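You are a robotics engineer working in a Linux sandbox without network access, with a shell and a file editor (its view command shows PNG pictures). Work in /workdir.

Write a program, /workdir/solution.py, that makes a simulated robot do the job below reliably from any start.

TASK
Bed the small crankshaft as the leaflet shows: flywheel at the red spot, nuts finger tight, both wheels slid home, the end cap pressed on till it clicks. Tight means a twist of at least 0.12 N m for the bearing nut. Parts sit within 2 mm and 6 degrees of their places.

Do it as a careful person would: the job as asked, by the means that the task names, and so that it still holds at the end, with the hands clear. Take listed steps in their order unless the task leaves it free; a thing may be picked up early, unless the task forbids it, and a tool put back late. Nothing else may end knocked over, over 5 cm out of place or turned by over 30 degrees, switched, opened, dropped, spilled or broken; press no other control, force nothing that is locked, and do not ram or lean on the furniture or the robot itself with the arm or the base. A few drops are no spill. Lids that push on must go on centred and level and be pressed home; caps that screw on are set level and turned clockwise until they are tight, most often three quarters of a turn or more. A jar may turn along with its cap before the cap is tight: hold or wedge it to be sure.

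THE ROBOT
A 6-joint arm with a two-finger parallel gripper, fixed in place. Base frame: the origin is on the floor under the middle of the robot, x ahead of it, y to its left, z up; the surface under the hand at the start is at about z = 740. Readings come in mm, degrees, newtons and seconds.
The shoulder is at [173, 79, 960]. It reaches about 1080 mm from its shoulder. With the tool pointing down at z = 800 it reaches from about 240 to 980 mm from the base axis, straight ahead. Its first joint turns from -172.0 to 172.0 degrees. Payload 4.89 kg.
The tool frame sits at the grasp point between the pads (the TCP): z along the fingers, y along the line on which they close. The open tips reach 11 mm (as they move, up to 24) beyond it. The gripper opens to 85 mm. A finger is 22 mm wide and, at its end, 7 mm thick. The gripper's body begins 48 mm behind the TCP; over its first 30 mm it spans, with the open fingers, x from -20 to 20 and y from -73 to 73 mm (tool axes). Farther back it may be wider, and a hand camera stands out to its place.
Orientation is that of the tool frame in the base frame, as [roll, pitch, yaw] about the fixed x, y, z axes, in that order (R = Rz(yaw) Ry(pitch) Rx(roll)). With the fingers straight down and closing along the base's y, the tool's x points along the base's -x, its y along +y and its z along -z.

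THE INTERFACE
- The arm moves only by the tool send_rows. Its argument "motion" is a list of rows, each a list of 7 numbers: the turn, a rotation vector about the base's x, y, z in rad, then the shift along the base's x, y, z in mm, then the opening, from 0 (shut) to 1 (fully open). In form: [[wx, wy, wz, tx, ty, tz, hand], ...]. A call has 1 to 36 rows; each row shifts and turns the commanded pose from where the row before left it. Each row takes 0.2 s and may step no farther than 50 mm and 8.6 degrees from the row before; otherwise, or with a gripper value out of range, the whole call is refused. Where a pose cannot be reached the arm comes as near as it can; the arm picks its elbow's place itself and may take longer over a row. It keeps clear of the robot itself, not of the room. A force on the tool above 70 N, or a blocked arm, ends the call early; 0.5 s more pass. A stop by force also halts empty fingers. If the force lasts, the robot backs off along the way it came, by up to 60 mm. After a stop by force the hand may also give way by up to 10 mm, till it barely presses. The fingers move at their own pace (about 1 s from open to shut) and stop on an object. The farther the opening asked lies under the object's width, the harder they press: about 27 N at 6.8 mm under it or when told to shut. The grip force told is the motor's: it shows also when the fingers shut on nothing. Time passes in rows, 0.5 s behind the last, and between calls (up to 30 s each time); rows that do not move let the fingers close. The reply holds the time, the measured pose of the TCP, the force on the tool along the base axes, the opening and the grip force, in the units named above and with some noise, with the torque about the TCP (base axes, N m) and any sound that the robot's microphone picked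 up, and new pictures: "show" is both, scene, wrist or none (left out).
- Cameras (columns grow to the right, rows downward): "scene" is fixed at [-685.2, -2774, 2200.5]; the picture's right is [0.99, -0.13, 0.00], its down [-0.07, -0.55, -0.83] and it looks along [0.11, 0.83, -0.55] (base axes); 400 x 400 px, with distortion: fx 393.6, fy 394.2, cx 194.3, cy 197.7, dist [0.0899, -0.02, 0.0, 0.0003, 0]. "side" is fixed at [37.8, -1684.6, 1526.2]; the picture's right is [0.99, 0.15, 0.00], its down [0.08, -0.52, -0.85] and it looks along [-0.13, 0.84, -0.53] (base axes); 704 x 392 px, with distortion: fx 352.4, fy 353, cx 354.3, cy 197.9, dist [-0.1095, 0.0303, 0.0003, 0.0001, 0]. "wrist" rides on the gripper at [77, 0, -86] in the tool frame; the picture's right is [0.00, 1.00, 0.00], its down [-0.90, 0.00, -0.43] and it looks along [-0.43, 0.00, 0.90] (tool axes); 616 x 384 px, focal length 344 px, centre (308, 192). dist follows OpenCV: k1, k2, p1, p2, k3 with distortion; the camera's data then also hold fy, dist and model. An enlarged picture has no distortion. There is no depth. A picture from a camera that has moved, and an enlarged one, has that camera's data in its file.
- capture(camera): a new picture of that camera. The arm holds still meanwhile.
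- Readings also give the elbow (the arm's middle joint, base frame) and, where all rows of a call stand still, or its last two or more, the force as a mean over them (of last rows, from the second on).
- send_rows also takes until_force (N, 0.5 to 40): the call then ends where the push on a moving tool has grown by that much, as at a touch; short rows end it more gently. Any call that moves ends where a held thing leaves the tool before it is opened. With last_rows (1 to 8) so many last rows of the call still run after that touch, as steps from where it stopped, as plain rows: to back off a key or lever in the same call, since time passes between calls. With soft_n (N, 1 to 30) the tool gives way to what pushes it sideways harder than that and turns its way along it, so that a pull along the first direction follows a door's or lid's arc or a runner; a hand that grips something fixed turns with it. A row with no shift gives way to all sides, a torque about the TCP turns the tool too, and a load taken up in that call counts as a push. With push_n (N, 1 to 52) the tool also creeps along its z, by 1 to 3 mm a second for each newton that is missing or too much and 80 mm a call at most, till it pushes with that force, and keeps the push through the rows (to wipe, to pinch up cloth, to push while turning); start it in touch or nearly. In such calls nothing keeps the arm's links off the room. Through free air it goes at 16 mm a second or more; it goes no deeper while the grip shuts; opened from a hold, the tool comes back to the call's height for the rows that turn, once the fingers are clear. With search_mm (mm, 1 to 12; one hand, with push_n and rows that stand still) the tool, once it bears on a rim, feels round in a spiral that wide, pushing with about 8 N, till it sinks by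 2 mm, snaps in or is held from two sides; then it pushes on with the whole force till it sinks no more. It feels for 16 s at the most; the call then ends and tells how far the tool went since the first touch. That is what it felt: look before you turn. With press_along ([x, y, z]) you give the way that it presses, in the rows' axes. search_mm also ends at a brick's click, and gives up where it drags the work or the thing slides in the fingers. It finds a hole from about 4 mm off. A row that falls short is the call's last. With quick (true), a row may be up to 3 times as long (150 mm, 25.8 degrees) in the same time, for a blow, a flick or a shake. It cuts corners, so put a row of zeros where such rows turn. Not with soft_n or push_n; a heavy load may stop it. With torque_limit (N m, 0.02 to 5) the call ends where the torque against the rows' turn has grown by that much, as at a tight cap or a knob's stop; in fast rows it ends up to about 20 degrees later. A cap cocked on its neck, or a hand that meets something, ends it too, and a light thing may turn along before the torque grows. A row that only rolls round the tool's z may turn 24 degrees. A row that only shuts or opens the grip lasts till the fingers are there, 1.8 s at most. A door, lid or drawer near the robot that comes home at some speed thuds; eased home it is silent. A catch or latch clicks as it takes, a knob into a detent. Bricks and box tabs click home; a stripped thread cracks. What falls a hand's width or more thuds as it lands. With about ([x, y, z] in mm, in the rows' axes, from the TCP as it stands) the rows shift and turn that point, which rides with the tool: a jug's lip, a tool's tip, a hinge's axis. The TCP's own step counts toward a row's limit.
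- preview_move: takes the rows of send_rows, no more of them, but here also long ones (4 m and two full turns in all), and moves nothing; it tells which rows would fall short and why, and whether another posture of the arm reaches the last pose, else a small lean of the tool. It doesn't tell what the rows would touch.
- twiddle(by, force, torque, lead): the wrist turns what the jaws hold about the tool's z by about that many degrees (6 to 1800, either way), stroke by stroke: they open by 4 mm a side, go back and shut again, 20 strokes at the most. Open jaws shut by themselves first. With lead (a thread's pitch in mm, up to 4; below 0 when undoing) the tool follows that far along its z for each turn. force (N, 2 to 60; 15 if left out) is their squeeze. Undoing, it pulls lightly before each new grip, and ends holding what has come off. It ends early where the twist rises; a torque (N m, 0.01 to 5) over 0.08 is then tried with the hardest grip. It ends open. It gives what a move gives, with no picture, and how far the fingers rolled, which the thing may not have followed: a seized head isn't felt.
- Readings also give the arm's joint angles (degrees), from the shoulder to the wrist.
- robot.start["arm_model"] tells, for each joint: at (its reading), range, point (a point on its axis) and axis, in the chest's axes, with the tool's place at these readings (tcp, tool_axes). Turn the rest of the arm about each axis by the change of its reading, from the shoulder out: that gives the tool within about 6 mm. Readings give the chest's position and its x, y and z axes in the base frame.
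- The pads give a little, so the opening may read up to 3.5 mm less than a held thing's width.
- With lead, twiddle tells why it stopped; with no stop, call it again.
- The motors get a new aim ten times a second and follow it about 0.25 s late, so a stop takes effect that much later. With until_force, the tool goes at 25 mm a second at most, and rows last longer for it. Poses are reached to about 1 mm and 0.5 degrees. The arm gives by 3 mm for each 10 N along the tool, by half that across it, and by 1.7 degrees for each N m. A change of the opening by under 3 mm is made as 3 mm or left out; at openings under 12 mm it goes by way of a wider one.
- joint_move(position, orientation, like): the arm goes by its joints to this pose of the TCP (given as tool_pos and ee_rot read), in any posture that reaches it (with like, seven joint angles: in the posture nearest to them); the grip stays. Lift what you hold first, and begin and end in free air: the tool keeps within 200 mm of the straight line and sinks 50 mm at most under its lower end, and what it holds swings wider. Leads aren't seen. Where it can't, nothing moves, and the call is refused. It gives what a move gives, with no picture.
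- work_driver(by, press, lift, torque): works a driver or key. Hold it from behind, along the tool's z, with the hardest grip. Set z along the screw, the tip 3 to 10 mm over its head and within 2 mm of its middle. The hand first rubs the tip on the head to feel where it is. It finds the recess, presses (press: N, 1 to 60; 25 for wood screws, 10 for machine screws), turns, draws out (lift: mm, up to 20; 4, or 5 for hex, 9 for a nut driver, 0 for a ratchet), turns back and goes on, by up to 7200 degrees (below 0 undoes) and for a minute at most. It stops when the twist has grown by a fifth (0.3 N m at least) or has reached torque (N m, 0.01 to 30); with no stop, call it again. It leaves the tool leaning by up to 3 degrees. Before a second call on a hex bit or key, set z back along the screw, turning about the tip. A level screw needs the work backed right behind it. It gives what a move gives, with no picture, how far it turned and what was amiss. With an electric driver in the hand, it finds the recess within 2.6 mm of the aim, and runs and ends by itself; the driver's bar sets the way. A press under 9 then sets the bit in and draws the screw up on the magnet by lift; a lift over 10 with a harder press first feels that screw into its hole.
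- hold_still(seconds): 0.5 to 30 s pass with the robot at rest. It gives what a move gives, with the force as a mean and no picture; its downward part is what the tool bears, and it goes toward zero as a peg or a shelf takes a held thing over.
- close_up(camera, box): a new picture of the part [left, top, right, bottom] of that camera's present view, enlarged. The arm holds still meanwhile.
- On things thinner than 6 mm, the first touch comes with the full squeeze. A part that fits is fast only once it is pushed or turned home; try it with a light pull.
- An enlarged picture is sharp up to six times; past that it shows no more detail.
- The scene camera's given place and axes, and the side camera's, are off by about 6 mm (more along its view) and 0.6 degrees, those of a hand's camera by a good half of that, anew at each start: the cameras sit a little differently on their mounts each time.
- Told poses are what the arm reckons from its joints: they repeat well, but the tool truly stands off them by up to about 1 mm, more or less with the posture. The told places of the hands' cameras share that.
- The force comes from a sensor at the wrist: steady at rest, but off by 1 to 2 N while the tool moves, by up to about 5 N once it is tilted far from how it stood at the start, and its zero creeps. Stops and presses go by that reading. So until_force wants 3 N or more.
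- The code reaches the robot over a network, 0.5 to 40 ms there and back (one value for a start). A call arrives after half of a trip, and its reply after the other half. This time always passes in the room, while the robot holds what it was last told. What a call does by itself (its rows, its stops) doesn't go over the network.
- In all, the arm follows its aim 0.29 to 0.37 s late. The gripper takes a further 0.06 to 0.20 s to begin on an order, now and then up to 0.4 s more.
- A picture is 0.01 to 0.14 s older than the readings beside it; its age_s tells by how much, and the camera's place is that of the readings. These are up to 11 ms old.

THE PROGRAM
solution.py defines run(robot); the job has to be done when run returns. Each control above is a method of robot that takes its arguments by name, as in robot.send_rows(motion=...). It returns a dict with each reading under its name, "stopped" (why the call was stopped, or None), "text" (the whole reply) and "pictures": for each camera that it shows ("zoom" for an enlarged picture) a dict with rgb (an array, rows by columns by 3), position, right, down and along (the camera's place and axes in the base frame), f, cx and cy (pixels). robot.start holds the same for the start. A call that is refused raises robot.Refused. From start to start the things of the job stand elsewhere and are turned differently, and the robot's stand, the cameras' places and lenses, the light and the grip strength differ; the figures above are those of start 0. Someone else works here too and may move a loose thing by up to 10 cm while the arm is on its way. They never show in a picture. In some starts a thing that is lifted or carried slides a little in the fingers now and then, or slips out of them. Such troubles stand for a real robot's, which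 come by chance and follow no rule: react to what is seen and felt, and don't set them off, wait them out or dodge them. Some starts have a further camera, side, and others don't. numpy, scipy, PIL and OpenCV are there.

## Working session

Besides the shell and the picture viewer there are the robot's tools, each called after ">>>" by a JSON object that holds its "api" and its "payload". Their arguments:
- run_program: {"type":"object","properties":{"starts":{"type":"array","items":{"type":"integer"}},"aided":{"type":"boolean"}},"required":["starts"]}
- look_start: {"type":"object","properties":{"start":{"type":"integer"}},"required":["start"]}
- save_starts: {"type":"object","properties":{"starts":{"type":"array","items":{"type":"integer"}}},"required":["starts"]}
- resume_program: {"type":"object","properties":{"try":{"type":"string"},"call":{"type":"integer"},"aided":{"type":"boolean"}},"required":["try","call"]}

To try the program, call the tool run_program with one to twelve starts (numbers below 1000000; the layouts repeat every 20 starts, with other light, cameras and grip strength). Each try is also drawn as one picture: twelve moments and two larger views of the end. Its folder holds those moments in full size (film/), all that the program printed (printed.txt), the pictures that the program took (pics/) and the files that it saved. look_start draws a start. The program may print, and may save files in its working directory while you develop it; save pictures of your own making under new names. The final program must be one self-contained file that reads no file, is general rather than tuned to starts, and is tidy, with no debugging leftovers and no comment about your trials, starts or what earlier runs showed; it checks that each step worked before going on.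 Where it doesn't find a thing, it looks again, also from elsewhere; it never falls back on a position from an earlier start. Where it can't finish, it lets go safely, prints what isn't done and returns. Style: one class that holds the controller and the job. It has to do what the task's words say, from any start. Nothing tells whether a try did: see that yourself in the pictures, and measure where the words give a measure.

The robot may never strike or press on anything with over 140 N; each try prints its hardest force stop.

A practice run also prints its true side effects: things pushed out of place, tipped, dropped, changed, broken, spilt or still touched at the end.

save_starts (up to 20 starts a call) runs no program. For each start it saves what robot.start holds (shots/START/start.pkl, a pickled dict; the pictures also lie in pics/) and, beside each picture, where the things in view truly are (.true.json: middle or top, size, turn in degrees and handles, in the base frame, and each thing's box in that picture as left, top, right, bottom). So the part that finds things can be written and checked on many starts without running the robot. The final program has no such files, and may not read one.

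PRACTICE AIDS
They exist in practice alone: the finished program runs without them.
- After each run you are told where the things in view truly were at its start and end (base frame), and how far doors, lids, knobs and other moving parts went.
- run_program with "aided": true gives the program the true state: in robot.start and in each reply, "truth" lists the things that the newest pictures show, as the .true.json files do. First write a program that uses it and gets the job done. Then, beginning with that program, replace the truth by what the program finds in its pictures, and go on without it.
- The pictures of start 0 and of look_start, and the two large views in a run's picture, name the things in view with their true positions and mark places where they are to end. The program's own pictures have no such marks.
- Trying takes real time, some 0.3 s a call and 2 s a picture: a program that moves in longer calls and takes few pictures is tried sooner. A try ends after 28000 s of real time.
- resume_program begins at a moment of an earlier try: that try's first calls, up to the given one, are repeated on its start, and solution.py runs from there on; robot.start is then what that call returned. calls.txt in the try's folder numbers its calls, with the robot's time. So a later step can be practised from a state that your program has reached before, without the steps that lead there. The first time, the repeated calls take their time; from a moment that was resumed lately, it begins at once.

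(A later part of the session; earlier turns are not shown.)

```bash
cd /workdir; sed -n 421,830p src/a_geom.py
```

```text
def at_rest(kind, pose, level):
    """The pose in which a part that is let go just so comes to lie on that level."""
    (turn, height, _), twin = max(itertools.product(RESTS[kind], TWINS[kind]),
                                  key=lambda pair: (pose @ pair[1])[2, :3] @ pair[0][0][2, :3])
    return frame(*pose[:2, 3], level + height, heading((pose @ twin @ inv(turn))[:2, 0])) @ turn


# ---------------------------------------------------------------- the hand

DOWN = frame(pitch=180)    # fingers down and closing along y, the camera on the robot's side
SHOULDER = np.array([60.0, 0.0, 960.0])    # where the arm's first two axes meet
CAMERA_TILT = 25.5
TABLE_Z = 740.0
HOVER = 55.0      # how far back from a grip the hand looks at the part
RELEASE = 8.0     # how much the fingers open to let go


def tip_length(opening):
    """How far the fingertips reach beyond the TCP."""
    return 24.1 - 57.15 * (1 - np.sqrt(1 - ((opening / 2 - 5.3) / 57.15) ** 2))


def hand_boxes(opening):
    """The gripper and the wrist as boxes in the tool frame: their least and greatest corners."""
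    tip, half = tip_length(opening), opening / 2
    boxes = [((-20, -73, -100), (20, 73, -62)), ((-38, -38, -160), (38, 38, -85)),
             ((-53, -18, -125), (98, 18, -78)), ((-60, -60, -300), (60, 60, -160)),
             ((-19, -half - 36, -62), (19, half + 36, tip - 52))]
    for side in SIDES:
        for width, out, low, high in ((11, 7, 0, 7), (11, 13, 7, 37), (18, 16, 37, 42), (18, 32, 42, 54)):
            ys = sorted((side * half, side * (half + out)))
            boxes.append(((-width, ys[0], tip - high), (width, ys[1], tip - low)))
    return np.array(boxes, float)


def hand_things(tool, opening):
    """The fingers, as far as they hide things from the camera."""
    solids = [block(*box.T) for box in hand_boxes(opening)[4:]]
    faces = [np.c_[np.r_[np.eye(3), -np.eye(3)], np.r_[-s.max(0), s.min(0)]] for s in solids]
    return [Bag(shape=Bag(solids=solids, faces=faces, size=120.0), pose=tool)]


def pad_shape(opening):
    """The light sides of the two pads, which face the camera."""
    tip, edges = tip_length(opening), []
    for side in SIDES:
        ys, zs = side * (opening / 2 + np.array([1.58, 6.65])), tip - np.array([3.0, 37.2])
        edges += [line((11, y, zs[0]), (11, y, zs[1])) for y in ys]
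        edges += [line((11, ys[0], z), (11, ys[1], z), 0.3) for z in zs] * 4
    return Bag(edges=np.vstack(edges), rods=[], faces=[], size=60.0, mirrors=())


def purchase(face, width):
    """How widely the points of a face, given in the tool frame, are spread over the pads."""
    face = face[(np.abs(face[:, 0]) < 11) & (face[:, 2] < tip_length(width) - 0.5)]
    return norm(face - face.mean(0), axis=1).mean() if len(face) else 0.0


def posture(tool):
    """The arm's bearing, the reach that it has to spare, the turn of its wrist, and its last cross link."""
    wrist = tool[:3, 3] - 242 * tool[:3, 2] - SHOULDER
    radius = np.hypot(*wrist[:2])
    bearing = np.arctan2(wrist[1], wrist[0]) - np.arcsin(min(134 / radius, 1))
    across = np.array([-np.sin(bearing), np.cos(bearing), 0])
    outward = unit(np.cross(tool[:3, 2], across))
    link = wrist - 100 * outward - np.outer((0, 67, 134), across)
    hand = carry(tool, ((0, 0, 20), (98, 0, -100), (0, 73, -80), (0, -73, -80)))
    return Bag(bearing=np.degrees(bearing), link=link + SHOULDER,
               spare=min(819 - norm(link[2]), norm(link[2]) - 182, radius - 200, norm(hand[:, :2], axis=1).min() - 220),
               turn=heading((tool[:3, 1] @ np.cross(outward, tool[:3, 2]), -tool[:3, 1] @ outward)))


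def reachable(tool, spare=8):
    arm = posture(tool)
    return arm.spare > spare and abs(arm.turn) < 160


def strain(tool):
    """A cost for how awkward the pose is."""
    arm = posture(tool)
    return lean_of(tool) / 15 + abs(arm.turn) / 200 + max(0, 50 - arm.spare) / 40


def way_between(start, end, count):
    """Poses along a straight line, the wrist turning the way that its range allows."""
    ends = []
    for tool in (start, end):
        axis = np.cross(-Z, tool[:3, 2])
        lean = axis / max(norm(axis), 1e-9) * np.degrees(np.arctan2(norm(axis), -tool[2, 2]))
        yaw = heading((nudge(np.r_[0, 0, 0, -lean]) @ tool @ DOWN)[:2, 0])
        arm = posture(tool)
        ends.append(np.r_[tool[:3, 3], lean, arm.bearing + arm.turn + wrap(yaw - arm.bearing - arm.turn)])
    if count is None:
        return norm(ends[1][:3] - ends[0][:3]), norm(ends[1][3:6] - ends[0][3:6]) + abs(ends[1][6] - ends[0][6])
    return [nudge(step[:6]) @ frame(yaw=step[6]) @ DOWN for step in np.linspace(*ends, count + 1)[1:]]


def lowest(tool, boxes):
    return (np.minimum(boxes[:, 0] * tool[2, :3], boxes[:, 1] * tool[2, :3]).sum(1) + tool[2, 3]).min()


def lean_of(tool):
    return np.degrees(np.arccos(np.clip(-tool[2, 2], -1, 1)))


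def box_round(part, pose):
    corners = carry(pose, part.shape.corners)
    return np.array([[corners.min(0), corners.max(0)]])


def box_distance(points, boxes):
    """The least distance of the points from the boxes; below zero inside one."""
    least = 25.0
    points = points[((points > boxes[:, 0].min(0) - least) & (points < boxes[:, 1].max(0) + least)).all(1)]
    for low, high in boxes if len(points) else ():
        beyond = np.maximum(low - points, points - high)
        near = beyond[beyond.max(1) < least]
        if len(near):
            least = min(least, (norm(near.clip(0), axis=1) + near.max(1).clip(None, 0)).min())
    return least


def overlap(model, pose, cloud):
    """How deep the cloud reaches into the model at that pose."""
    points = carry(inv(pose), cloud)
    points = points[((points > model.corners.min(0)) & (points < model.corners.max(0))).all(1)]
    return max((-(points @ planes[:, :3].T + planes[:, 3]).max(1)).max(initial=0) for planes in model.faces)


def arm_gap(tool, boxes, cloud, table):
    """How far the hand stays from the cloud, and the arm's last links from the cloud and the table."""
    gap = box_distance(carry(inv(tool), cloud), boxes)
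    if lean_of(tool) > 20:
        link = posture(tool).link
        gap = min(gap, link[0, 2] - table - 72, norm(cloud[:, None] - link, axis=2).min(initial=999) - 80)
    return gap


# ---------------------------------------------------------------- pictures

def project(view, points):
    seen = carry(inv(view.pose), points)
    return view.f * seen[..., :2] / seen[..., 2:].clip(1) + view.centre


def on_level(view, pixels, z):
    """Where the rays through these pixels meet a level plane."""
    flat = (np.asarray(pixels, float) - view.centre) / view.f
    rays = np.concatenate([flat, np.ones_like(flat[..., :1])], -1) @ view.pose[:3, :3].T
    return view.pose[:3, 3] + rays * (z - view.pose[2, 3]) / rays[..., 2:].clip(None, -1e-3)


def in_picture(view, pixels, margin=3):
    return ((pixels > margin) & (pixels < np.array(view.image.shape[1::-1]) - 1 - margin)).all(-1)


def pick_pixels(image, pixels):
    column = np.rint(pixels[..., 0]).astype(int).clip(0, image.shape[1] - 1)
    return image[np.rint(pixels[..., 1]).astype(int).clip(0, image.shape[0] - 1), column]


def silhouette(view, things, grow=0.0):
    """The pixels that these things cover, grown by so many mm."""
    mask = np.zeros(view.image.shape[:2], np.uint8)
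    for thing in things:
        for solid in thing.shape.solids:
            corners = carry(thing.pose, solid)
            depth = carry(inv(view.pose), corners)[:, 2]
            if depth.max() > 20 and depth.min() > 2:
                hull = cv2.convexHull(np.rint(project(view, corners).clip(-2e4, 2e4)).astype(np.int32))
                cv2.fillConvexPoly(mask, hull, 1)
                cv2.polylines(mask, [hull], True, 1, int(np.clip(2 * grow * view.f / depth.mean(), 1, 60)))
    return mask > 0


def tints(image):
    """Log brightness, red against blue, and green against the two."""
    red, green, blue = np.log(cv2.GaussianBlur(image, (0, 0), 0.8) + 8).transpose(2, 0, 1)
    return np.stack([(red + green + blue) / 3, red - blue, green - (red + blue) / 2], -1)


def foreground(view, table_tint):
    """The pixels that do not have the table's colour."""
    tint = tints(view.image) - np.r_[0, table_tint]
    plain = (np.abs(tint[..., 1]) < 0.15) & (np.abs(tint[..., 2] + 0.1 * tint[..., 1]) < 0.04)
    return ~plain | (tint[..., 0] > np.median(tint[..., 0][plain] if plain.any() else 0) + 0.5)


def edge_maps(view):
    """How strongly an edge shows at each pixel, for eight directions of its normal."""
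    if view.maps is None:
        smooth = cv2.GaussianBlur(view.image, (0, 0), 0.8)
        dx, dy = (cv2.Sobel(smooth, -1, *order) / 8 for order in ((1, 0), (0, 1)))
        even, odd = (dx * dx - dy * dy).sum(2), 2 * (dx * dy).sum(2)
        maps = []
        for angle in np.arange(8) * np.pi / 4:
            strength = np.sqrt((even * np.cos(angle) + odd * np.sin(angle)).clip(0))
            strength = np.float32(strength ** 2 / (strength ** 2 + 9.0 ** 2))
            maps.append(cv2.GaussianBlur(strength, (0, 0), 1.0))
        view.maps = np.stack(maps, -1)
    return view.maps


def visible_edges(view, thing, others=()):
    """The thing's edge points that the view should show: their places, pixels and normals."""
    eye = view.pose[:3, 3]
    own_eye = carry(inv(thing.pose), eye)
    lit = [edges for normal, edges in thing.shape.mirrors
           if normal @ thing.pose[2, :3] > 0.35 and normal @ unit(own_eye) > 0.4]
    marks = np.vstack([thing.shape.edges, *flanks(thing.shape.rods, own_eye), *lit])
    marks = marks[~screened(marks[:, :3], own_eye, thing.shape.faces)]
    points = carry(thing.pose, marks[:, :3])
    pixels = project(view, points)
    along = project(view, points + 0.1 * marks[:, 3:] @ thing.pose[:3, :3].T) - pixels
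    length = norm(along, axis=1)
    shown = in_picture(view, pixels) & (length > 0.03 * view.f / norm(points - eye, axis=1))
    way = unit(eye - thing.pose[:3, 3])
    for other in others:
        apart = other.pose[:3, 3] - thing.pose[:3, 3]
        if other is not thing and norm(apart - way * max(apart @ way, 0)) < thing.shape.size + other.shape.size:
            back = inv(other.pose)
            shown &= ~screened(carry(back, points), carry(back, eye), other.shape.faces)
    normals = along[:, ::-1] * (-1, 1) / length[:, None].clip(1e-9)
    return marks[shown, :3], pixels[shown], normals[shown]


def nearest_edges(view, pixels, normals, reach):
    """How far along each normal the picture's edge lies, and whether there is one."""
    steps = np.arange(-reach - 1, reach + 1.01, 0.5)
    profile = 0
    for aside in (-1.5, 0, 1.5):
        grid = np.float32(pixels[:, None] + normals[:, None] * steps[:, None]
                          + aside * (normals[:, ::-1] * (-1, 1))[:, None])
        profile += cv2.remap(view.image, grid[..., 0], grid[..., 1], cv2.INTER_LINEAR,
                             borderMode=cv2.BORDER_REPLICATE) / 3
    slope, steps = norm(profile[:, 2:] - profile[:, :-2], axis=2), steps[1:-1]
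    peak = np.zeros(slope.shape, bool)
    peak[:, 1:-1] = (slope[:, 1:-1] >= slope[:, 2:]) & (slope[:, 1:-1] > slope[:, :-2])
    best = (peak * slope * np.exp(-(steps / reach) ** 2)).argmax(1).clip(1, len(steps) - 2)
    rows = np.arange(len(pixels))
    before, top, after = (slope[rows, best + k] for k in (-1, 0, 1))
    fine = (0.5 * (before - after) / np.minimum(before - 2 * top + after, -1e-6)).clip(-1, 1)
    return steps[best] + 0.5 * fine, peak[rows, best] & (top > 5)


def edge_misses(view, thing, others, reach):
    """How far the picture's edges lie off the thing's, in pixels, and how that changes with
    the thing's pose and the camera's; also pixels per mm and the number of edges sought."""
    own, pixels, normals = visible_edges(view, thing, others)
    if not len(own):
        return np.zeros(0), np.zeros((0, 12)), np.zeros(0), 0
    arm = own @ thing.pose[:3, :3].T
    seen = carry(inv(view.pose), arm + thing.pose[:3, 3])
    scale = view.f / seen[:, 2]
    misses, found = nearest_edges(view, pixels, normals, max(2.0, reach * np.median(scale)))
    in_camera = scale[:, None] * np.c_[normals, -(normals * seen[:, :2]).sum(1) / seen[:, 2]]
    in_room = in_camera @ view.pose[:3, :3].T
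    slopes = np.c_[in_room, np.radians(np.cross(arm, in_room)), -in_camera, -np.radians(np.cross(seen, in_camera))]
    return misses[found], slopes[found], scale[found], len(own)


def fit(views, thing, spread, others=(), reaches=(3.0, 2.0, 1.2, 0.8, 0.8), axes=np.eye(3), anchors=()):
    """Moves the thing till its edges lie on those in the pictures; gives the share found.

    spread tells how far it may shift and turn along the axes, and reaches how
    far off edges are sought in each round. With anchors, pairs of a view and a
    thing of known pose, the camera's mount is corrected in all the views too.
    """
    axes = axes[:3, :3]
    weight = 1 / np.maximum(np.r_[spread, np.array([4, 4, 6, 0.6, 0.6, 0.6]) * bool(anchors)], 1e-4) ** 2
    total, share = np.zeros(12), 0.0
    for reach in reaches:
        sets = [edge_misses(view, thing, [*others, *view.hand], reach) for view in views]
        for view, anchor in anchors if reach < 2 else ():
            sets.append(edge_misses(view, anchor, (), reach))
            sets[-1][1][:, :6] = 0
        sought = sum(each[3] for each in sets)
        if sought < 12:
            return 0.0
        misses, slopes, scales = (np.concatenate([each[k] for each in sets]) for k in range(3))
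        slopes = np.c_[slopes[:, :3] @ axes, slopes[:, 3:6] @ axes, slopes[:, 6:]]
        change, width = np.zeros(12), np.maximum(0.7, reach * scales / 4)
        for _ in range(6):
            trust = 0.5 / (width ** 2 + (misses - slopes @ change) ** 2)
            change = np.linalg.solve(slopes.T * trust @ slopes + np.diag(weight),
                                     slopes.T * trust @ misses - weight * total)
        total += change
        share = (np.abs(misses - slopes @ change) < np.maximum(1.0, 0.45 * scales)).sum() / sought
        turn = nudge(np.r_[0, 0, 0, axes @ change[3:6]])
        thing.pose = placed(turn @ thing.pose, thing.pose[:3, 3] + axes @ change[:3])
        for view in [*views, *(view for view, _ in anchors)] if anchors else ():
            view.pose = view.pose @ nudge(change[6:])
    return share


def support(views, thing, others=()):
    """How many of the thing's edge points the pictures show, and how many they should."""
    sets = [edge_misses(view, thing, [*others, *view.hand], 0.8) for view in views]
    return (sum((np.abs(misses) < np.maximum(1.0, 0.45 * scales)).sum() for misses, _, scales, _ in sets),
            sum(each[3] for each in sets))


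def merit(views, thing, others=()):
    found, sought = support(views, thing, others)
    return found - 1.3 * (sought - found)


def best_fit(views, model, poses, spread, others=(), reaches=(2.0, 1.2, 0.8, 0.8), axes=np.eye(3)):
    """Fits the model from each of the poses; gives the best, with its merit and the share of its edges found."""
    things = [Bag(shape=model, pose=pose) for pose in poses]
    for thing in things:
        fit(views, thing, spread, others, reaches, axes)
        found, sought = support(views, thing, others)
        thing.merit, thing.share = found - 1.3 * (sought - found), found / max(sought, 12)
    return max(things, key=lambda thing: thing.merit)


def sweep(views, model, poses, radius, step, ways=(X, Y)):
    """Slides each pose about; gives its best score and pose, the best first."""
    steps = np.arange(-radius, radius + 0.01, step)
    shifts = np.array(list(itertools.product(steps, repeat=len(ways)))) @ ways
    results = []
    for pose in poses:
        score, count = np.zeros(len(shifts)), 0
        for view in views:
            own, pixels, normals = visible_edges(view, Bag(shape=model, pose=pose), view.hand)
            thin = slice(None, None, len(own) // 150 + 1)
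            points, pixels, normals = carry(pose, own[thin]), pixels[thin], normals[thin]
            slope = np.stack([project(view, points + way) - pixels for way in (X, Y, Z)], 0)
            spots = np.rint(pixels + np.tensordot(shifts, slope, 1)).astype(int)
            maps = edge_maps(view)
            direction = np.rint(np.arctan2(normals[:, 1], normals[:, 0]) * 8 / np.pi).astype(int) % 8
            score += maps[spots[..., 1].clip(0, maps.shape[0] - 1), spots[..., 0].clip(0, maps.shape[1] - 1),
                          direction].sum(1)
            count += len(points)
        results.append((score.max() / (count + 10), moved(pose, shifts[score.argmax()])))
    return sorted(results, key=lambda result: -result[0])


def shrunk(view, factor):
    """The view with a smaller picture."""
    image = cv2.resize(view.image, None, fx=factor, fy=factor, interpolation=cv2.INTER_AREA)
    return Bag(image=image, maps=None, pose=view.pose, f=view.f * factor, centre=(view.centre + 0.5) * factor - 0.5,
               hand=view.hand)


def differences(old, new):
    """The pixels at which a picture differs from an older one from the same place."""
    lens = np.array([[new.f, 0, new.centre[0]], [0, new.f, new.centre[1]], [0, 0, 1]])
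    warp = lens @ new.pose[:3, :3].T @ old.pose[:3, :3] @ inv(lens)
    before = cv2.warpPerspective(old.image, warp, new.image.shape[1::-1], borderMode=cv2.BORDER_REPLICATE)
    before, after = tints(before), tints(new.image)
    after -= np.median((after - before).reshape(-1, 3), axis=0)
    beyond = np.maximum(after - cv2.dilate(before, None), cv2.erode(before, None) - after)
    return (beyond > (0.22, 0.16, 0.06)).any(-1)


def depths(view, things):
    """How far from the camera these things are at each pixel."""
    points = np.vstack([carry(thing.pose, thing.shape.skin) for thing in things])
    pixels, depth = project(view, points), np.full(view.image.shape[:2], 1e4, np.float32)
    inside = in_picture(view, pixels, 0)
    np.minimum.at(depth, tuple(np.rint(pixels[inside]).astype(int).T[::-1]), carry(inv(view.pose), points[inside])[:, 2])
    return cv2.erode(depth, np.ones((5, 5), np.uint8))


def likely_poses(kind, points):
    """Random poses of a part, most of them turned to suit the ground plan of the space that these points fill.

    They come in lots: one for the bottom of that space, then one for each of its fullest pieces.
    """
    model, count, dice = SHAPES[kind], 3000 if len(TWINS[kind]) < 5 else 800, np.random.default_rng(0)
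    centre = model.skin.mean(0)
    hull = model.corners[ConvexHull(model.corners).vertices] - centre
    lying = [(frame(yaw=yaw) @ turn)[:3, :3] for turn, _, period in RESTS[kind] for yaw in range(0, period or 1, 4)]
    turns = np.vstack([lying, Rotation.from_quat(dice.normal(size=(100000, 4))).as_matrix()])
    unlike = norm([np.ptp(way @ turns @ hull.T, axis=1) - np.ptp(points @ way)
                   for way in polygon((0, 0, 0), 1, 2, 8, span=180)[:, :3]], axis=0)
    unlike[:len(lying)] -= 80
    pieces = np.round(points / (8 + 0.2 * model.size))
    names, sizes = np.unique(pieces, axis=0, return_counts=True)
    for piece in [None, *names[np.argsort(-sizes)[:9]]]:
        chosen = turns[np.argsort(unlike - 20 * dice.gumbel(size=len(turns)))[:count]]
        if piece is None:
            middle = np.r_[points.mean(0)[:2], points[:, 2].min()] - np.outer((chosen[:, 2] @ hull.T).min(1), Z)
        else:
            middle = points[(pieces == piece).all(1)].mean(0)
        poses = np.tile(frame(), (count, 1, 1))
        poses[:, :3, :3], poses[:, :3, 3] = chosen, middle - chosen @ centre
        yield poses


def coarse_to_fine(views, kind, poses, others):
    """The best fit of a part from these rough poses, which are sifted in smaller pictures first."""
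    model = SHAPES[kind]
    scale = max(0.6, 20 / model.size)
    small = [shrunk(view, min(1, scale * norm((view.pose - poses[0])[:3, 3]) / view.f)) for view in views]
    rough = [best_fit(small, model, [pose], (4, 4, 4, 8, 8, 8), others, np.array([3, 3, 2, 2]) / scale)
             for _, pose in sweep(small, model, poses, 6 + 0.12 * model.size, 2 / scale, (X, Y, Z))[:40]]
    poses = [thing.pose for thing in sorted(rough, key=lambda thing: -thing.merit)[:10]]
    best = best_fit(views, model, poses, (2, 2, 2, 4, 4, 4), others, (3, 2, 1.5, 1.2, 0.8, 0.8))
    if best.share < 0.45:
        return best
    level = placed(at_rest(kind, best.pose, 0), best.pose[:3, 3])
    lookalikes = [best.pose @ turn for turn in flipped(turns_about(Y, 18), Z)]
    lookalikes.append(sweep(views, model, [level], 6, 1, (X, Y, Z))[0][1])
    return best_fit(views, model, lookalikes, (1, 1, 1, 8, 8, 8), others, (2, 1.5, 1.2, 0.8, 0.8))
```

```bash
cd /workdir; cat src/b_arm.py src/c_map.py
```

```text
def camera_pose(shot):
    pose = frame(*shot['position'])
    pose[:3, :3] = Rotation.from_matrix(np.transpose([shot['right'], shot['down'], shot['along']])).as_matrix()
    return pose


# ---------------------------------------------------------------- the job

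class CrankshaftFitter:
    """Finds the kit, keeps a model of what is on the table, and puts the parts together."""

    def __init__(self, robot):
        self.robot = robot
        self.reading = robot.start
        self.aim = self.tool()                   # the pose that the arm was last told
        self.opening = min(85.0, self.reading['width'])
        self.start_shot = robot.start['pictures']['wrist']
        self.told_mount = inv(self.aim) @ camera_pose(self.start_shot)
        self.mount = self.told_mount             # the camera's pose in the tool frame
        self.table = TABLE_Z
        self.table_tint = None
        self.base = None
        self.things = []
        self.free_spots = []
        self.first_views = []                    # pictures of the table before anything was taken
        self.first_parts = []                    # and the parts as they lay then
        self.held = None
        self.astray = None                       # where to seek a part that is not where it was
        self.failed = []                         # tool poses at which a grip has failed
        self.heard = ''

    # ---- moving

    def tool(self):
        return frame(*self.reading['tool_pos'], *self.reading['ee_rot'][::-1])

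    def send(self, rows, **options):
        """Runs the rows; gives the reason if they were cut short."""
        for first in range(0, len(rows), 36):
            self.reading = self.robot.send_rows(motion=rows[first:first + 36], **options)
            self.heard += str(self.reading.get('heard') or '')
            if self.reading['stopped']:
                break
        return self.reading['stopped']

    def move(self, goal, step=40.0, settle=0, **options):
        """Goes straight to a pose; tells whether nothing stopped the arm."""
        distance, angle = way_between(self.aim, goal, None)
        poses = [self.aim] + way_between(self.aim, goal, int(max(distance / step, angle / 8)) + 1) + [goal] * settle
        stopped = self.send([[*np.radians(turn_between(a, b)).tolist(), *(b - a)[:3, 3].tolist(), self.opening / 85]
                             for a, b in zip(poses, poses[1:])], **options)
        short = norm((self.tool() - goal)[:3, 3]) > 12
        self.aim = self.tool() if stopped or short else goal
        self.mind_the_grip(poses[0])
        return not (stopped or short)

    def mind_the_grip(self, since):
        """Notes if the part in the hand has slipped out on the way from that pose."""
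        if self.held and self.reading['width'] < self.held.width - 5:
            gone = (self.tool() - since)[:3, 3]
            self.lose(self.held, self.tool()[:3, 3] - gone * min(0.5, 60 / max(norm(gone), 1)))

    def lose(self, part, point):
        self.forget(part)
        self.held, self.astray = None, point

    def reach(self, goal, within=1.4, step=40.0):
        """Goes to a pose through free air, and takes up what the arm falls short of it."""
        arrived = self.move(goal, step, settle=2)
        for _ in range(2):
            askew = norm(turn_between(goal, self.tool())) > 1
            if arrived and (askew or norm((goal - self.tool())[:3, 3]) > within):
                self.aim = self.tool() if askew else placed(goal, self.tool()[:3, 3])
                arrived = self.move(goal, settle=2)
        return arrived

    def shift(self, by, **options):
        return self.move(moved(self.aim, by), **options)

    def set_opening(self, opening):
        self.opening = float(np.clip(opening, 0, 85))
        self.send([[0.0] * 6 + [self.opening / 85]])

    def cloud(self, around, radius, skip=()):
        """Points on everything near a place, thinned out away from it."""
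        points = np.vstack([np.zeros((0, 3))] + [
            carry(thing.pose, thing.shape.skin) for thing in self.things
            if thing is not self.held and not any(thing is other for other in skip)
            and norm((thing.pose[:3, 3] - around)[:2]) < radius + thing.shape.size])
        points = points[norm((points - around)[:, :2], axis=1) < radius]
        grain = np.array([1, 5, 12])[np.digitize(norm(points - around, axis=1), (55, 170))]
        return points[np.unique(np.c_[np.round(points / grain[:, None]), grain], axis=0, return_index=True)[1]]

    def room(self, tool, boxes, cloud):
        """The least gap between these boxes of the hand and the cloud or the table."""
        return min(lowest(tool, boxes) - self.table, arm_gap(tool, boxes, cloud, self.table))

    def bulk(self):
        """The boxes that the hand and what it holds take up."""
        if not self.held:
            return hand_boxes(self.opening)
        return np.vstack([hand_boxes(self.held.width), box_round(self.held, self.held.in_hand)])

    def travel(self, goal):
        """Goes to a pose over the top of whatever is in the way."""
        middle, boxes = (self.aim + goal)[:3, 3] / 2, self.bulk()
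        distance, angle = way_between(self.aim, goal, None)
        cloud = self.cloud(middle, distance / 2 + 350)
        wanted = min(18.0, self.room(self.aim, boxes, cloud) - 1, self.room(goal, boxes, cloud) - 1)
        for height in [None, *np.arange(min(self.aim[2, 3], goal[2, 3]), self.table + 420, 20)]:
            ends = [end if height is None else self.raised(end, height) for end in (self.aim, goal)]
            way = way_between(*ends, int(max(distance / 14, angle / 6)) + 1)
            if all(self.room(pose, boxes, cloud) > (wanted if distance < 40 else 18) for pose in way):
                break
        for pose in (*ends, goal):
            if max(way_between(self.aim, pose, None)) > 0.05:
                last = max(way_between(pose, goal, None)) <= 0.05
                if not (self.reach if last else self.move)(pose) and self.reading['stopped']:
                    self.shift(40 * Z)
                    return False
        return norm((self.tool() - goal)[:3, 3]) < 5

    def raised(self, tool, height):
        """The pose lifted to that height, and drawn in if the arm would not reach it there."""
        tool = moved(tool, Z * max(0, height - tool[2, 3]))
        inward = -unit((tool[:3, 3] - SHOULDER) * (1, 1, 0))
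        while height > 0 and posture(tool).spare < 4 and norm(tool[:2, 3]) > 600:
            tool = moved(tool, 4 * inward)
        return tool

    # ---- looking

    def view_of(self, shot):
        tool = placed(camera_pose(shot) @ inv(self.told_mount), self.tool()[:3, 3])
        return Bag(image=cv2.GaussianBlur(np.float32(shot['rgb']), (0, 0), 0.7), maps=None, tool=tool,
                   pose=tool @ self.mount, f=shot['f'], centre=np.array([shot['cx'], shot['cy']]),
                   hand=hand_things(tool, self.reading['width']))

    def picture(self, target=None, height=None):
        """A wrist picture; with a target, enlarged to show so many mm from top to bottom round it."""
        if target is None:
            return self.view_of(self.robot.capture(camera='wrist')['pictures']['wrist'])
        lens = self.start_shot
        size = np.array(lens['rgb'].shape[1::-1])
        seen = carry(inv(self.tool() @ self.mount), target)
        span = size * np.clip(height * lens['f'] / seen[2] / size[1], 0.25, 1)
        corner = (lens['f'] * seen[:2] / seen[2] + (lens['cx'], lens['cy']) - span / 2).clip(0, size - span)
        box = np.rint(np.r_[corner, corner + span]).astype(int).tolist()
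        return self.view_of(self.robot.close_up(camera='wrist', box=box)['pictures']['zoom'])

    def viewpoint(self, target, distance, yaw, slant, above=10.0):
        """The tool pose that sees the target at a slant from upright, so far above the picture's middle."""
        tool = frame(yaw=yaw, pitch=CAMERA_TILT - above - slant) @ DOWN
        eye = target + distance * frame(yaw=yaw, pitch=-slant)[:3, 2]
        return placed(tool, eye - tool[:3, :3] @ self.mount[:3, 3])

    def look_from(self, poses, target=None, height=None):
        """Takes a picture from the first of these poses that the arm can get to."""
        for pose in poses:
            if reachable(pose) and self.room(pose, self.bulk(), self.cloud(pose[:3, 3], 280)) > 15:
                if self.travel(pose):
                    return self.picture(target, height)
        return None

    # ---- finding the base

    def green_patch(self, view):
        """The middle of the largest green patch, if that is large enough for the base."""
        labels, count = ndimage.label(ndimage.binary_opening(tints(view.image)[..., 2] > 0.11, iterations=2))
        if not count:
            return None
        rows, columns = np.nonzero(labels == np.bincount(labels.ravel())[1:].argmax() + 1)
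        points = on_level(view, np.c_[columns, rows], self.table + 30)
        area = (norm(points - view.pose[:3, 3], axis=1) ** 2).sum() / view.f ** 2
        return np.median(points, axis=0) if area > 4000 and norm(points.mean(0)[:2]) < 1000 else None

    def find_base(self):
        self.move(self.raised(self.aim, self.table + 400))
        for bearing in (0, -35, 35, -70, 70, -105, 105):
            self.move(frame(yaw=bearing) @ frame(480, 0, self.table + 450) @ DOWN, settle=2)
            middle = self.green_patch(self.picture())
            for _ in range(2 if middle is not None else 0):
                view = self.look_from(self.viewpoint(middle, 390, heading(middle), slant) for slant in (10, 20, 0, 30))
                middle = view and self.green_patch(view)
                if middle is None:
                    break
                base = self.base_in(view, middle)
                if base:
                    return base
        raise RuntimeError('the base was not found')

    def base_in(self, view, middle):
        poses = [frame(*middle[:2], self.table, yaw) for yaw in range(0, 180, 3)]
        pose = sweep([view], SHAPES['base'], poses, 28, 2)[0][1]
        ends = [pose, pose @ frame(yaw=180)]
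        greenness = [pick_pixels(tints(view.image)[..., 2], project(view, carry(end, RED_SPOT))) for end in ends]
        base = Bag(kind='base', shape=SHAPES['base'], pose=ends[int(np.argmin(greenness))], fitted=False, stand=None)
        share = fit([view], base, (5, 5, 5, 0, 0, 3), reaches=(5, 4, 3, 2, 2))
        return base if share > 0.55 and min(greenness) < -0.15 else None

    def calibrate(self):
        """Fits the base's pose and the camera's mount together, from all round the base and from the pads."""
        yaw, target = heading(self.base.pose[:2, 0]), carry(self.base.pose, (0, 0, 60))
        yaw = heading(target) + wrap(yaw - heading(target), 180)
        self.set_opening(60)
        views = []
        for turn, slant, distance in ((0, 20, 300), (-90, 20, 250), (0, 45, 280), (90, 20, 250), (40, 0, 240)):
            poses = (self.viewpoint(target, distance, yaw + turn * share, slant * share, 5)
                     for share in (1, 0.8, 0.6, 0.4))
            views.append(self.look_from(poses, target, 190))
        pads = self.picture(carry(self.tool(), (11, 0, 3)), 62)
        anchors = [(pads, Bag(shape=pad_shape(self.reading['width']), pose=pads.tool))]
        views = [view for view in views if view]
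        share = fit(views, self.base, (10, 10, 10, 0, 0, 5), reaches=(8, 6, 4, 3, 2, 2, 1.5, 1.2, 1, 0.8, 0.6), anchors=anchors)
        self.mount = inv(pads.tool) @ pads.pose
        self.table = self.base.pose[2, 3]
        return share > 0.6

    def survey_views(self):
        """Pictures of the whole table round the base."""
        self.set_opening(85)
        yaw = heading(self.base.pose[:2, 0])
        yaw = heading(self.base.pose[:2, 3]) + wrap(yaw - heading(self.base.pose[:2, 3]), 180)
        views = []
        for row, x in enumerate((-210, 0, 210)):
            for y in (-280, 0, 280)[::1 - 2 * (row % 2)]:
                target = carry(placed(frame(yaw=yaw), self.base.pose[:3, 3]), (x, y, 0))
                views.append(self.look_from(self.viewpoint(target, 410 / np.cos(np.radians(slant)), yaw, slant)
                                            for slant in (0, 8, -8, 16, -16, 24, -24, 32)))
        return [view for view in views if view]

    # ---- mapping the table

    def cover(self, views):
        """A grid on the table, where it shows something not yet known, and where it is bare."""
        xs, ys = np.meshgrid(np.arange(-380, 420, 2.0), np.arange(-560, 621, 2.0), indexing='ij')
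        cells = carry(self.base.pose, np.stack([xs, ys, np.full(xs.shape, 9.5)], -1))
        seen, covered = np.zeros((2, *xs.shape))
        known = [thing for thing in self.things if thing is not self.held]
        for view in views:
            pixels = project(view, cells)
            shown = in_picture(view, pixels) & ~pick_pixels(silhouette(view, known + view.hand, 2.0), pixels)
            seen += shown
            covered += shown & pick_pixels(foreground(view, self.table_tint), pixels)
        return cells, covered > 0.6 * seen, covered < 0.4 * seen

    def patches(self, views):
        """The points of each patch of the table that is covered by something not yet known."""
        cells, covered, _ = self.cover(views)
        labels, count = ndimage.label(ndimage.binary_opening(covered, np.ones((2, 2))), np.ones((3, 3)))
        sizes = np.bincount(labels.ravel(), minlength=count + 1)
        return [cells[labels == k] for k in range(1, count + 1) if sizes[k] >= 14]

    def add(self, kind, model, pose):
        """Enters a thing in the map. A part may be on a stand, and may have to be drawn off a certain way."""
        self.things.append(Bag(kind=kind, shape=model, pose=pose, fitted=False, stand=None, way_off=None, tries=0))
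        return self.things[-1]

    def forget(self, thing):
        self.things = [other for other in self.things if other is not thing]

    def add_pillar(self, kind, points, height):
        middle = np.r_[points.mean(0)[:2], self.table]
        return self.add(kind, pillar_shape(points - middle, height), frame(*middle))

    def map_fixtures(self, views):
        """Finds the leaflet, the room's edge, the rack, and the parts that wait on stands."""
        self.table_tint = np.median(np.vstack([tints(v.image)[:200:4, ::4, 1:].reshape(-1, 2) for v in views]), 0)
        self.map_leaflet(views)
        for patch in self.patches(views):
            if norm(np.ptp(patch, axis=0)) > 350 or norm(patch.mean(0) - self.base.pose[:3, 3]) > 520:
                for piece in np.unique(patch[:, :2] // 150, axis=0):
                    self.add_pillar('surroundings', patch[(patch[:, :2] // 150 == piece).all(1)],
                                    330 if norm(np.ptp(patch, axis=0)) > 350 else 60)
        for kind in STANDS:
            self.map_stand(views, kind)
        pose = self.find_upright(views, SHAPES['rack'], 15.0)
        if pose is not None:
            self.add('rack', SHAPES['rack'], pose)
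        cells, _, bare = self.cover(views)
        clear = ndimage.distance_transform_edt(np.pad(bare, 1))[1:-1, 1:-1] * 2 > 62
        self.free_spots = [np.r_[cell[:2], self.table] for cell in cells[::12, ::12][clear[::12, ::12]]]

    def map_stand(self, views, kind):
        """Finds the stand of this kind of part, with the part on it or else bare."""
        stand, height = STANDS[kind]
        pose = self.find_upright(views, joined(WAITING_SHAPES[kind], stand), height)
        if pose is not None:
            part = self.add(kind, SHAPES[kind], pose)
            part.stand, part.way_off = self.add('stand', stand, pose), -pose[:3, :3] @ WAYS_ON.get(kind, -Z)
        elif (pose := self.find_upright(views, stand, height)) is not None:
            self.add('stand', stand, pose)

    def map_leaflet(self, views):
        """Finds the leaflet by the straight edge that it turns to the base."""
        for patch in self.patches(views):
            if len(patch) > 5000 and min(cv2.minAreaRect(np.float32(patch[:, :2]))[1]) > 80:
                facing = heading(patch.mean(0) - self.base.pose[:3, 3])
                fronts = []
                for yaw in facing + np.arange(-45, 45, 0.5):
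                    local = carry(frame(yaw=-yaw), patch)
                    front = np.percentile(local[:, 0], 0.3)
                    fronts.append(((local[:, 0] < front + 8).sum(), yaw, front, local[local[:, 0] < front + 16, 1]))
                _, yaw, front, along = max(fronts, key=lambda each: each[0])
                ends = np.percentile(along, (0.3, 99.7))
                if 300 < np.ptp(ends) < 500:
                    self.add('leaflet', leaflet_shape(np.ptp(ends) + 6),
                             frame(yaw=yaw) @ frame(front, ends.mean(), self.table))

    def find_upright(self, views, model, height):
        """The pose of something that stands square to the base with its origin at that height."""
        points = np.vstack([np.zeros((0, 3)), *self.patches(views)])
        tiles, counts = np.unique(np.round(points[:, :2] / 50), axis=0, return_counts=True)
        for turn in (0, 180, 90, -90):
            guesses = []
            for x, y in 50 * tiles[counts > 15]:
                pose = frame(x, y, self.table + height, heading(self.base.pose[:2, 0]) + turn)
                near = sorted((view for view in views if in_picture(view, project(view, pose[:3, 3]), 25)),
                              key=lambda view: norm(view.pose[:3, 3] - pose[:3, 3]))[:3]
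                guesses += [(*sweep(near, model, [pose], 27, 1.5)[0], near)] if near else []
            best = None
            for _, pose, near in sorted(guesses, key=lambda guess: -guess[0])[:4]:
                thing = Bag(shape=model, pose=pose)
                share = fit(near, thing, (3, 3, 0.3, 0, 0, 1), self.things)
                if share > 0.62 and (best is None or share > best[0]):
                    best = share, thing.pose
            if best:
                return best[1]
        return None
```

```bash
cd /workdir; cat src/e_plan.py
```

```text
    # ---- choosing a grip

    def ways_out(self, part, cloud):
        """The shifts that best take a part clear of the cloud, so that it can go straight up from there."""
        if part.way_off is not None:
            return [36 * part.way_off]
        cloud = cloud[norm((cloud - part.pose[:3, 3])[:, :2], axis=1) < part.shape.size + 70]
        ways, rubs = [HOVER * Z], []
        ways += [far * frame(yaw=heading(part.pose[:2, 1]) + yaw, pitch=-rise)[:3, 0]
                 for rise, far in ((50, 55), (5, 36), (5, 70)) for yaw in range(0, 360, 45)]
        for way in ways:
            path = [far * unit(way) for far in np.arange(3, norm(way), 4)] + [way + up * Z for up in range(0, 100, 6)]
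            rubs.append(sum(max(0, overlap(part.shape, moved(part.pose, shift), cloud) - 1.5) for shift in path))
            if rubs == [0]:
                break
        return [way for way, rub in zip(ways, rubs) if rub < min(rubs) + 1][:6]

    def grips(self, part, dice=None):
        """Ways to close on the part as it lies: cost, tool pose, width and the opening to come with.

        With dice they are varied at random, and shallower, to find one that fits into a tight spot.
        """
        known = set()
        for grip, twin, side in itertools.product(GRIPS[part.kind], TWINS[part.kind], SIDES):
            across, spot = side * (part.pose @ twin)[:3, :3] @ grip.axis, carry(part.pose @ twin, grip.point)
            name = tuple(np.round(np.r_[across, spot, grip.depth, grip.width], 2))
            most_level = np.abs(part.pose[2, :3] @ np.array(TWINS[part.kind])[:, :3, :3] @ grip.axis).min()
            if abs(across[2]) > min(0.6, most_level + 0.13) or name in known:
                continue
            known.add(name)
            down = unit(across * across[2] - Z)
            upright, face = frame(*spot), carry(part.pose @ twin, grip.face)
            upright[:3, :3] = np.c_[np.cross(across, down), across, down]
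            lever, boxes = abs((spot - part.pose[:3, 3]) @ upright[:3, 0]), hand_boxes(grip.width)
            for lean, aside in itertools.product(np.arange(-60, 61, 7.5), (0, -4, 4, -8, 8)):
                more_lean, more_aside, shallower = dice.uniform((-4, -2, 0), (4, 2, 8)) if dice else (0, 0, 0)
                leaning = (upright @ frame(x=aside + more_aside, pitch=lean + more_lean)
                           @ frame(z=grip.depth - shallower - tip_length(grip.width)))
                lift = max(0, self.table + 1.5 - lowest(leaning, boxes))
                tool = moved(leaning, lift * Z)
                firmness = purchase(carry(inv(tool), face), grip.width)
                if lift > 9 or firmness < 1.3 or not reachable(tool):
                    continue
                blind = 0 if part.way_off is None else max(0, -tool[:3, 0] @ part.way_off)
                again = sum(norm(way_between(tool, other, None)) < 12 for other in self.failed)
                effort = (grip.cost + lever / 12 + strain(tool) + 3 * blind + 1.5 * again + abs(aside) / 3
                          + max(0, 3 - firmness))
                for margin, more in ((12, 0), (8, 1.2), (5, 3)):
                    yield effort + more, tool, grip.width, min(grip.width + margin, 85)

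    def least_gap(self, poses, opening, cloud):
        """How far, up to 4 mm, the hand stays clear of the cloud at these poses; 0 if it comes too near."""
        least, boxes = 4.0, hand_boxes(opening)
        for pose in poses:
            least = min(least, arm_gap(pose, boxes, cloud, self.table))
            if least < 0.8:
                return 0.0
        return least

    def gap_for(self, part, tool, width, opening, cloud, ways):
        """How far the hand stays clear as it comes to the part and goes off with it, and by which of the ways."""
        hover = tool @ frame(z=-HOVER)
        way_in = [tool @ frame(z=-back) for back in (0, 8, 18, 35)] + [moved(hover, up * Z) for up in (0, 30, 60)]
        own = carry(part.pose, part.shape.skin)
        if not reachable(hover, 2) or any(box_distance(carry(inv(pose), own), hand_boxes(opening)) < 1 for pose in way_in):
            return 0.0, None
        coming = self.least_gap(way_in, opening, cloud)
        for way in ways if coming else ():
            way_out = [moved(tool, share * way) for share in (0, 0.15, 0.35, 0.65, 1)] + [moved(tool, way + 30 * Z)]
            going = reachable(way_out[-2], 2) and self.least_gap(way_out, width, cloud)
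            if going:
                return min(coming, going), way
        return 0.0, None

    def berth(self, in_hand, width, goals, cloud, most_lean, way=-Z, entry=10.0, slack=0.0):
        """The best tool pose that brings a part so held to one of the goals, if there is one.

        A grip is chosen with no slack, so that there is some to give once the part is in the hand.
        """
        tools = [goal @ inv(in_hand) for goal in goals]
        tools = [tool for tool in tools if lean_of(tool) < most_lean + 10 * slack and reachable(tool, 8 - 6 * slack)
                 and reachable(moved(tool, -(entry + 12) * way), 2 - 2 * slack)]
        for tool in sorted(tools, key=strain):
            poses = [(moved(tool, -far * way), width) for far in np.arange(0, entry + 13, 9)]
            poses += [(tool @ frame(z=-back), width + RELEASE) for back in (0, 10, 25, 45)]
            if all(self.room(pose, hand_boxes(each), cloud) > 0.7 - 2 * slack for pose, each in poses):
                return tool
        return None

    def berth_on_base(self, step, in_hand, width, base_pose, cloud, slack=0.0):
        """The tool pose at which a part so held is let go on the base."""
        goal = base_pose @ moved(step.place, -step.early * step.way)
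        if step.kind == 'nut' and norm(in_hand[:2, 3]) > 1 + slack:
            return None
        return self.berth(in_hand, width, [goal @ twin for twin in step.twins], cloud, step.most_lean,
                          base_pose[:3, :3] @ step.way, step.entry - step.early, slack)

    def open_spots(self, part):
        """A few free spots, apart from each other, that are handy and have room round them; and what is near each."""
        tree, options = KDTree(self.cloud(self.base.pose[:3, 3], 900, [part])[:, :2]), []
        for spot in self.free_spots:
            gap = tree.query(spot[:2])[0]
            if gap > 45 + part.shape.size:
                awkward = abs(norm((spot - SHOULDER)[:2]) - 480) - 2 * min(gap, 110 + part.shape.size)
                options.append((awkward + norm(spot - part.pose[:3, 3]) / 4, spot))
        spots = []
        for _, spot in sorted(options, key=lambda option: option[0]):
            if len(spots) < 5 and all(norm(spot - other) > 100 for other in spots):
                spots.append(spot)
        return [(spot, self.cloud(spot, 400, [part])) for spot in spots]

    def can_tip(self, step, part, pose):
        """Whether the part, if it lay so, could be gripped for the next quarter turn that it needs."""
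        turns = quarter_turns(step, pose)
        rests = [rest[0] @ twin for rest in RESTS[part.kind] for twin in TWINS[part.kind]
                 if quarter_turns(step, rest[0]) < turns]
        ghost = Bag(kind=part.kind, shape=part.shape, pose=pose, way_off=None)
        cloud = self.cloud(pose[:3, 3], 400, [part])
        return not turns or any(
            min(lean_of(rest @ inv(pose) @ tool) for rest in rests) < 48
            and self.gap_for(ghost, tool, width, opening, cloud, [HOVER * Z])[0]
            for _, tool, width, opening in self.grips(ghost) if lean_of(tool) > 40 and opening > min(width + 10, 84))

    def table_berths(self, step, part, turns, most_lean):
        """A function that finds a tool pose at which to put the part down so that it needs so many quarter turns."""
        rests = [(turn, height) for turn, height, _ in RESTS[part.kind] if quarter_turns(step, turn) == turns]
        spots, tippable = self.open_spots(part), {}

        def find(in_hand, width, slack=0.0):
            for (k, (turn, height)), fall in itertools.product(enumerate(rests), (0.5, 4) if turns else (0.5,)):
                twins = [twin for twin in TWINS[part.kind]
                         if lean_of(turn @ twin @ inv(in_hand)) < most_lean + 10 * slack]
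                twins = sorted(twins, key=lambda twin: lean_of(turn @ twin @ inv(in_hand)))[:2]
                low = [lowest(frame(z=height + fall) @ turn @ twin @ inv(in_hand), hand_boxes(width)) for twin in twins]
                for spot, cloud in spots if max(low, default=-9) > 0.7 - 2 * slack else ():
                    tools = []
                    for yaw in range(0, 360, 45):
                        rest = frame(*spot + height * Z, yaw) @ turn
                        tool = self.berth(in_hand, width, [moved(rest, fall * Z) @ twin for twin in twins], cloud,
                                          most_lean, slack=slack)
                        tools += [(strain(tool), (*spot, yaw, k), rest, tool)] if tool is not None else []
                    for _, name, rest, tool in sorted(tools, key=lambda each: each[0]):
                        if name not in tippable:
                            tippable[name] = self.can_tip(step, part, rest)
                        if tippable[name]:
                            return tool
            return None
        return find

    def grip_chooser(self, part, dice):
        """A function that gives the easiest grip on the part for which berth_for finds a pose to let it go at."""
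        cloud = self.cloud(part.pose[:3, 3], 400, [part])
        ways, gaps = self.ways_out(part, cloud), {}
        grips = sorted((grip for _ in range(3 if dice else 1) for grip in self.grips(part, dice)),
                       key=lambda grip: grip[0])

        def choose(berth_for):
            best, berths = None, {}
            for k, (cost, tool, width, opening) in enumerate(grips):
                if best and cost >= best.cost:
                    break
                in_hand, name = inv(tool) @ part.pose, tool.tobytes()
                if k not in gaps and berths.get(name, True):
                    gaps[k] = self.gap_for(part, tool, width, opening, cloud, ways)
                gap, way = gaps.get(k, (0, None))
                if gap and not (best and cost + 4 / gap - 1 >= best.cost):
                    if name not in berths:
                        berths[name] = berth_for(in_hand, width) is not None
                    if berths[name]:
                        best = Bag(part=part, cost=cost + 4 / gap - 1, in_hand=in_hand, width=width,
                                   opening=opening, gap=gap, way_out=way)
            return best
        return choose

    def plan(self, step, dice=None):
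        """A grip that brings a part to its place, or else to a free spot and nearer to its way up.

        With the second kind comes the function that finds the tool pose at that spot.
        Parts that have fallen on the base are taken first, as they may be in the way.
        """
        parts = self.loose(step.kind)
        cloud = self.cloud(carry(self.base.pose, step.place[:3, 3]), 400, parts)
        on_base = lambda in_hand, width: self.berth_on_base(step, in_hand, width, self.base.pose, cloud)
        ranks = [((np.abs(carry(inv(self.base.pose), part.pose[:3, 3])[:2]) > (55, 120)).any(),
                  quarter_turns(step, part.pose)) for part in parts]
        for rank in sorted(set(ranks)):
            group = [(part, self.grip_chooser(part, dice)) for part, own in zip(parts, ranks) if own == rank]
            turns = rank[1]
            for fewer, most_lean in [(None, None)] * (turns < 2) + [(1, 48)] * (turns > 0) + [(0, 62), (1, 62)]:
                options = []
                for part, choose in group:
                    aside = None if fewer is None else self.table_berths(step, part, turns - fewer, most_lean)
                    grip = choose(aside or on_base)
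                    options += [(grip, aside)] if grip else []
                if options:
                    return min(options, key=lambda option: option[0].cost
                               + norm((option[0].part.pose - self.base.pose)[:3, 3]) / 1000)
        return None
```

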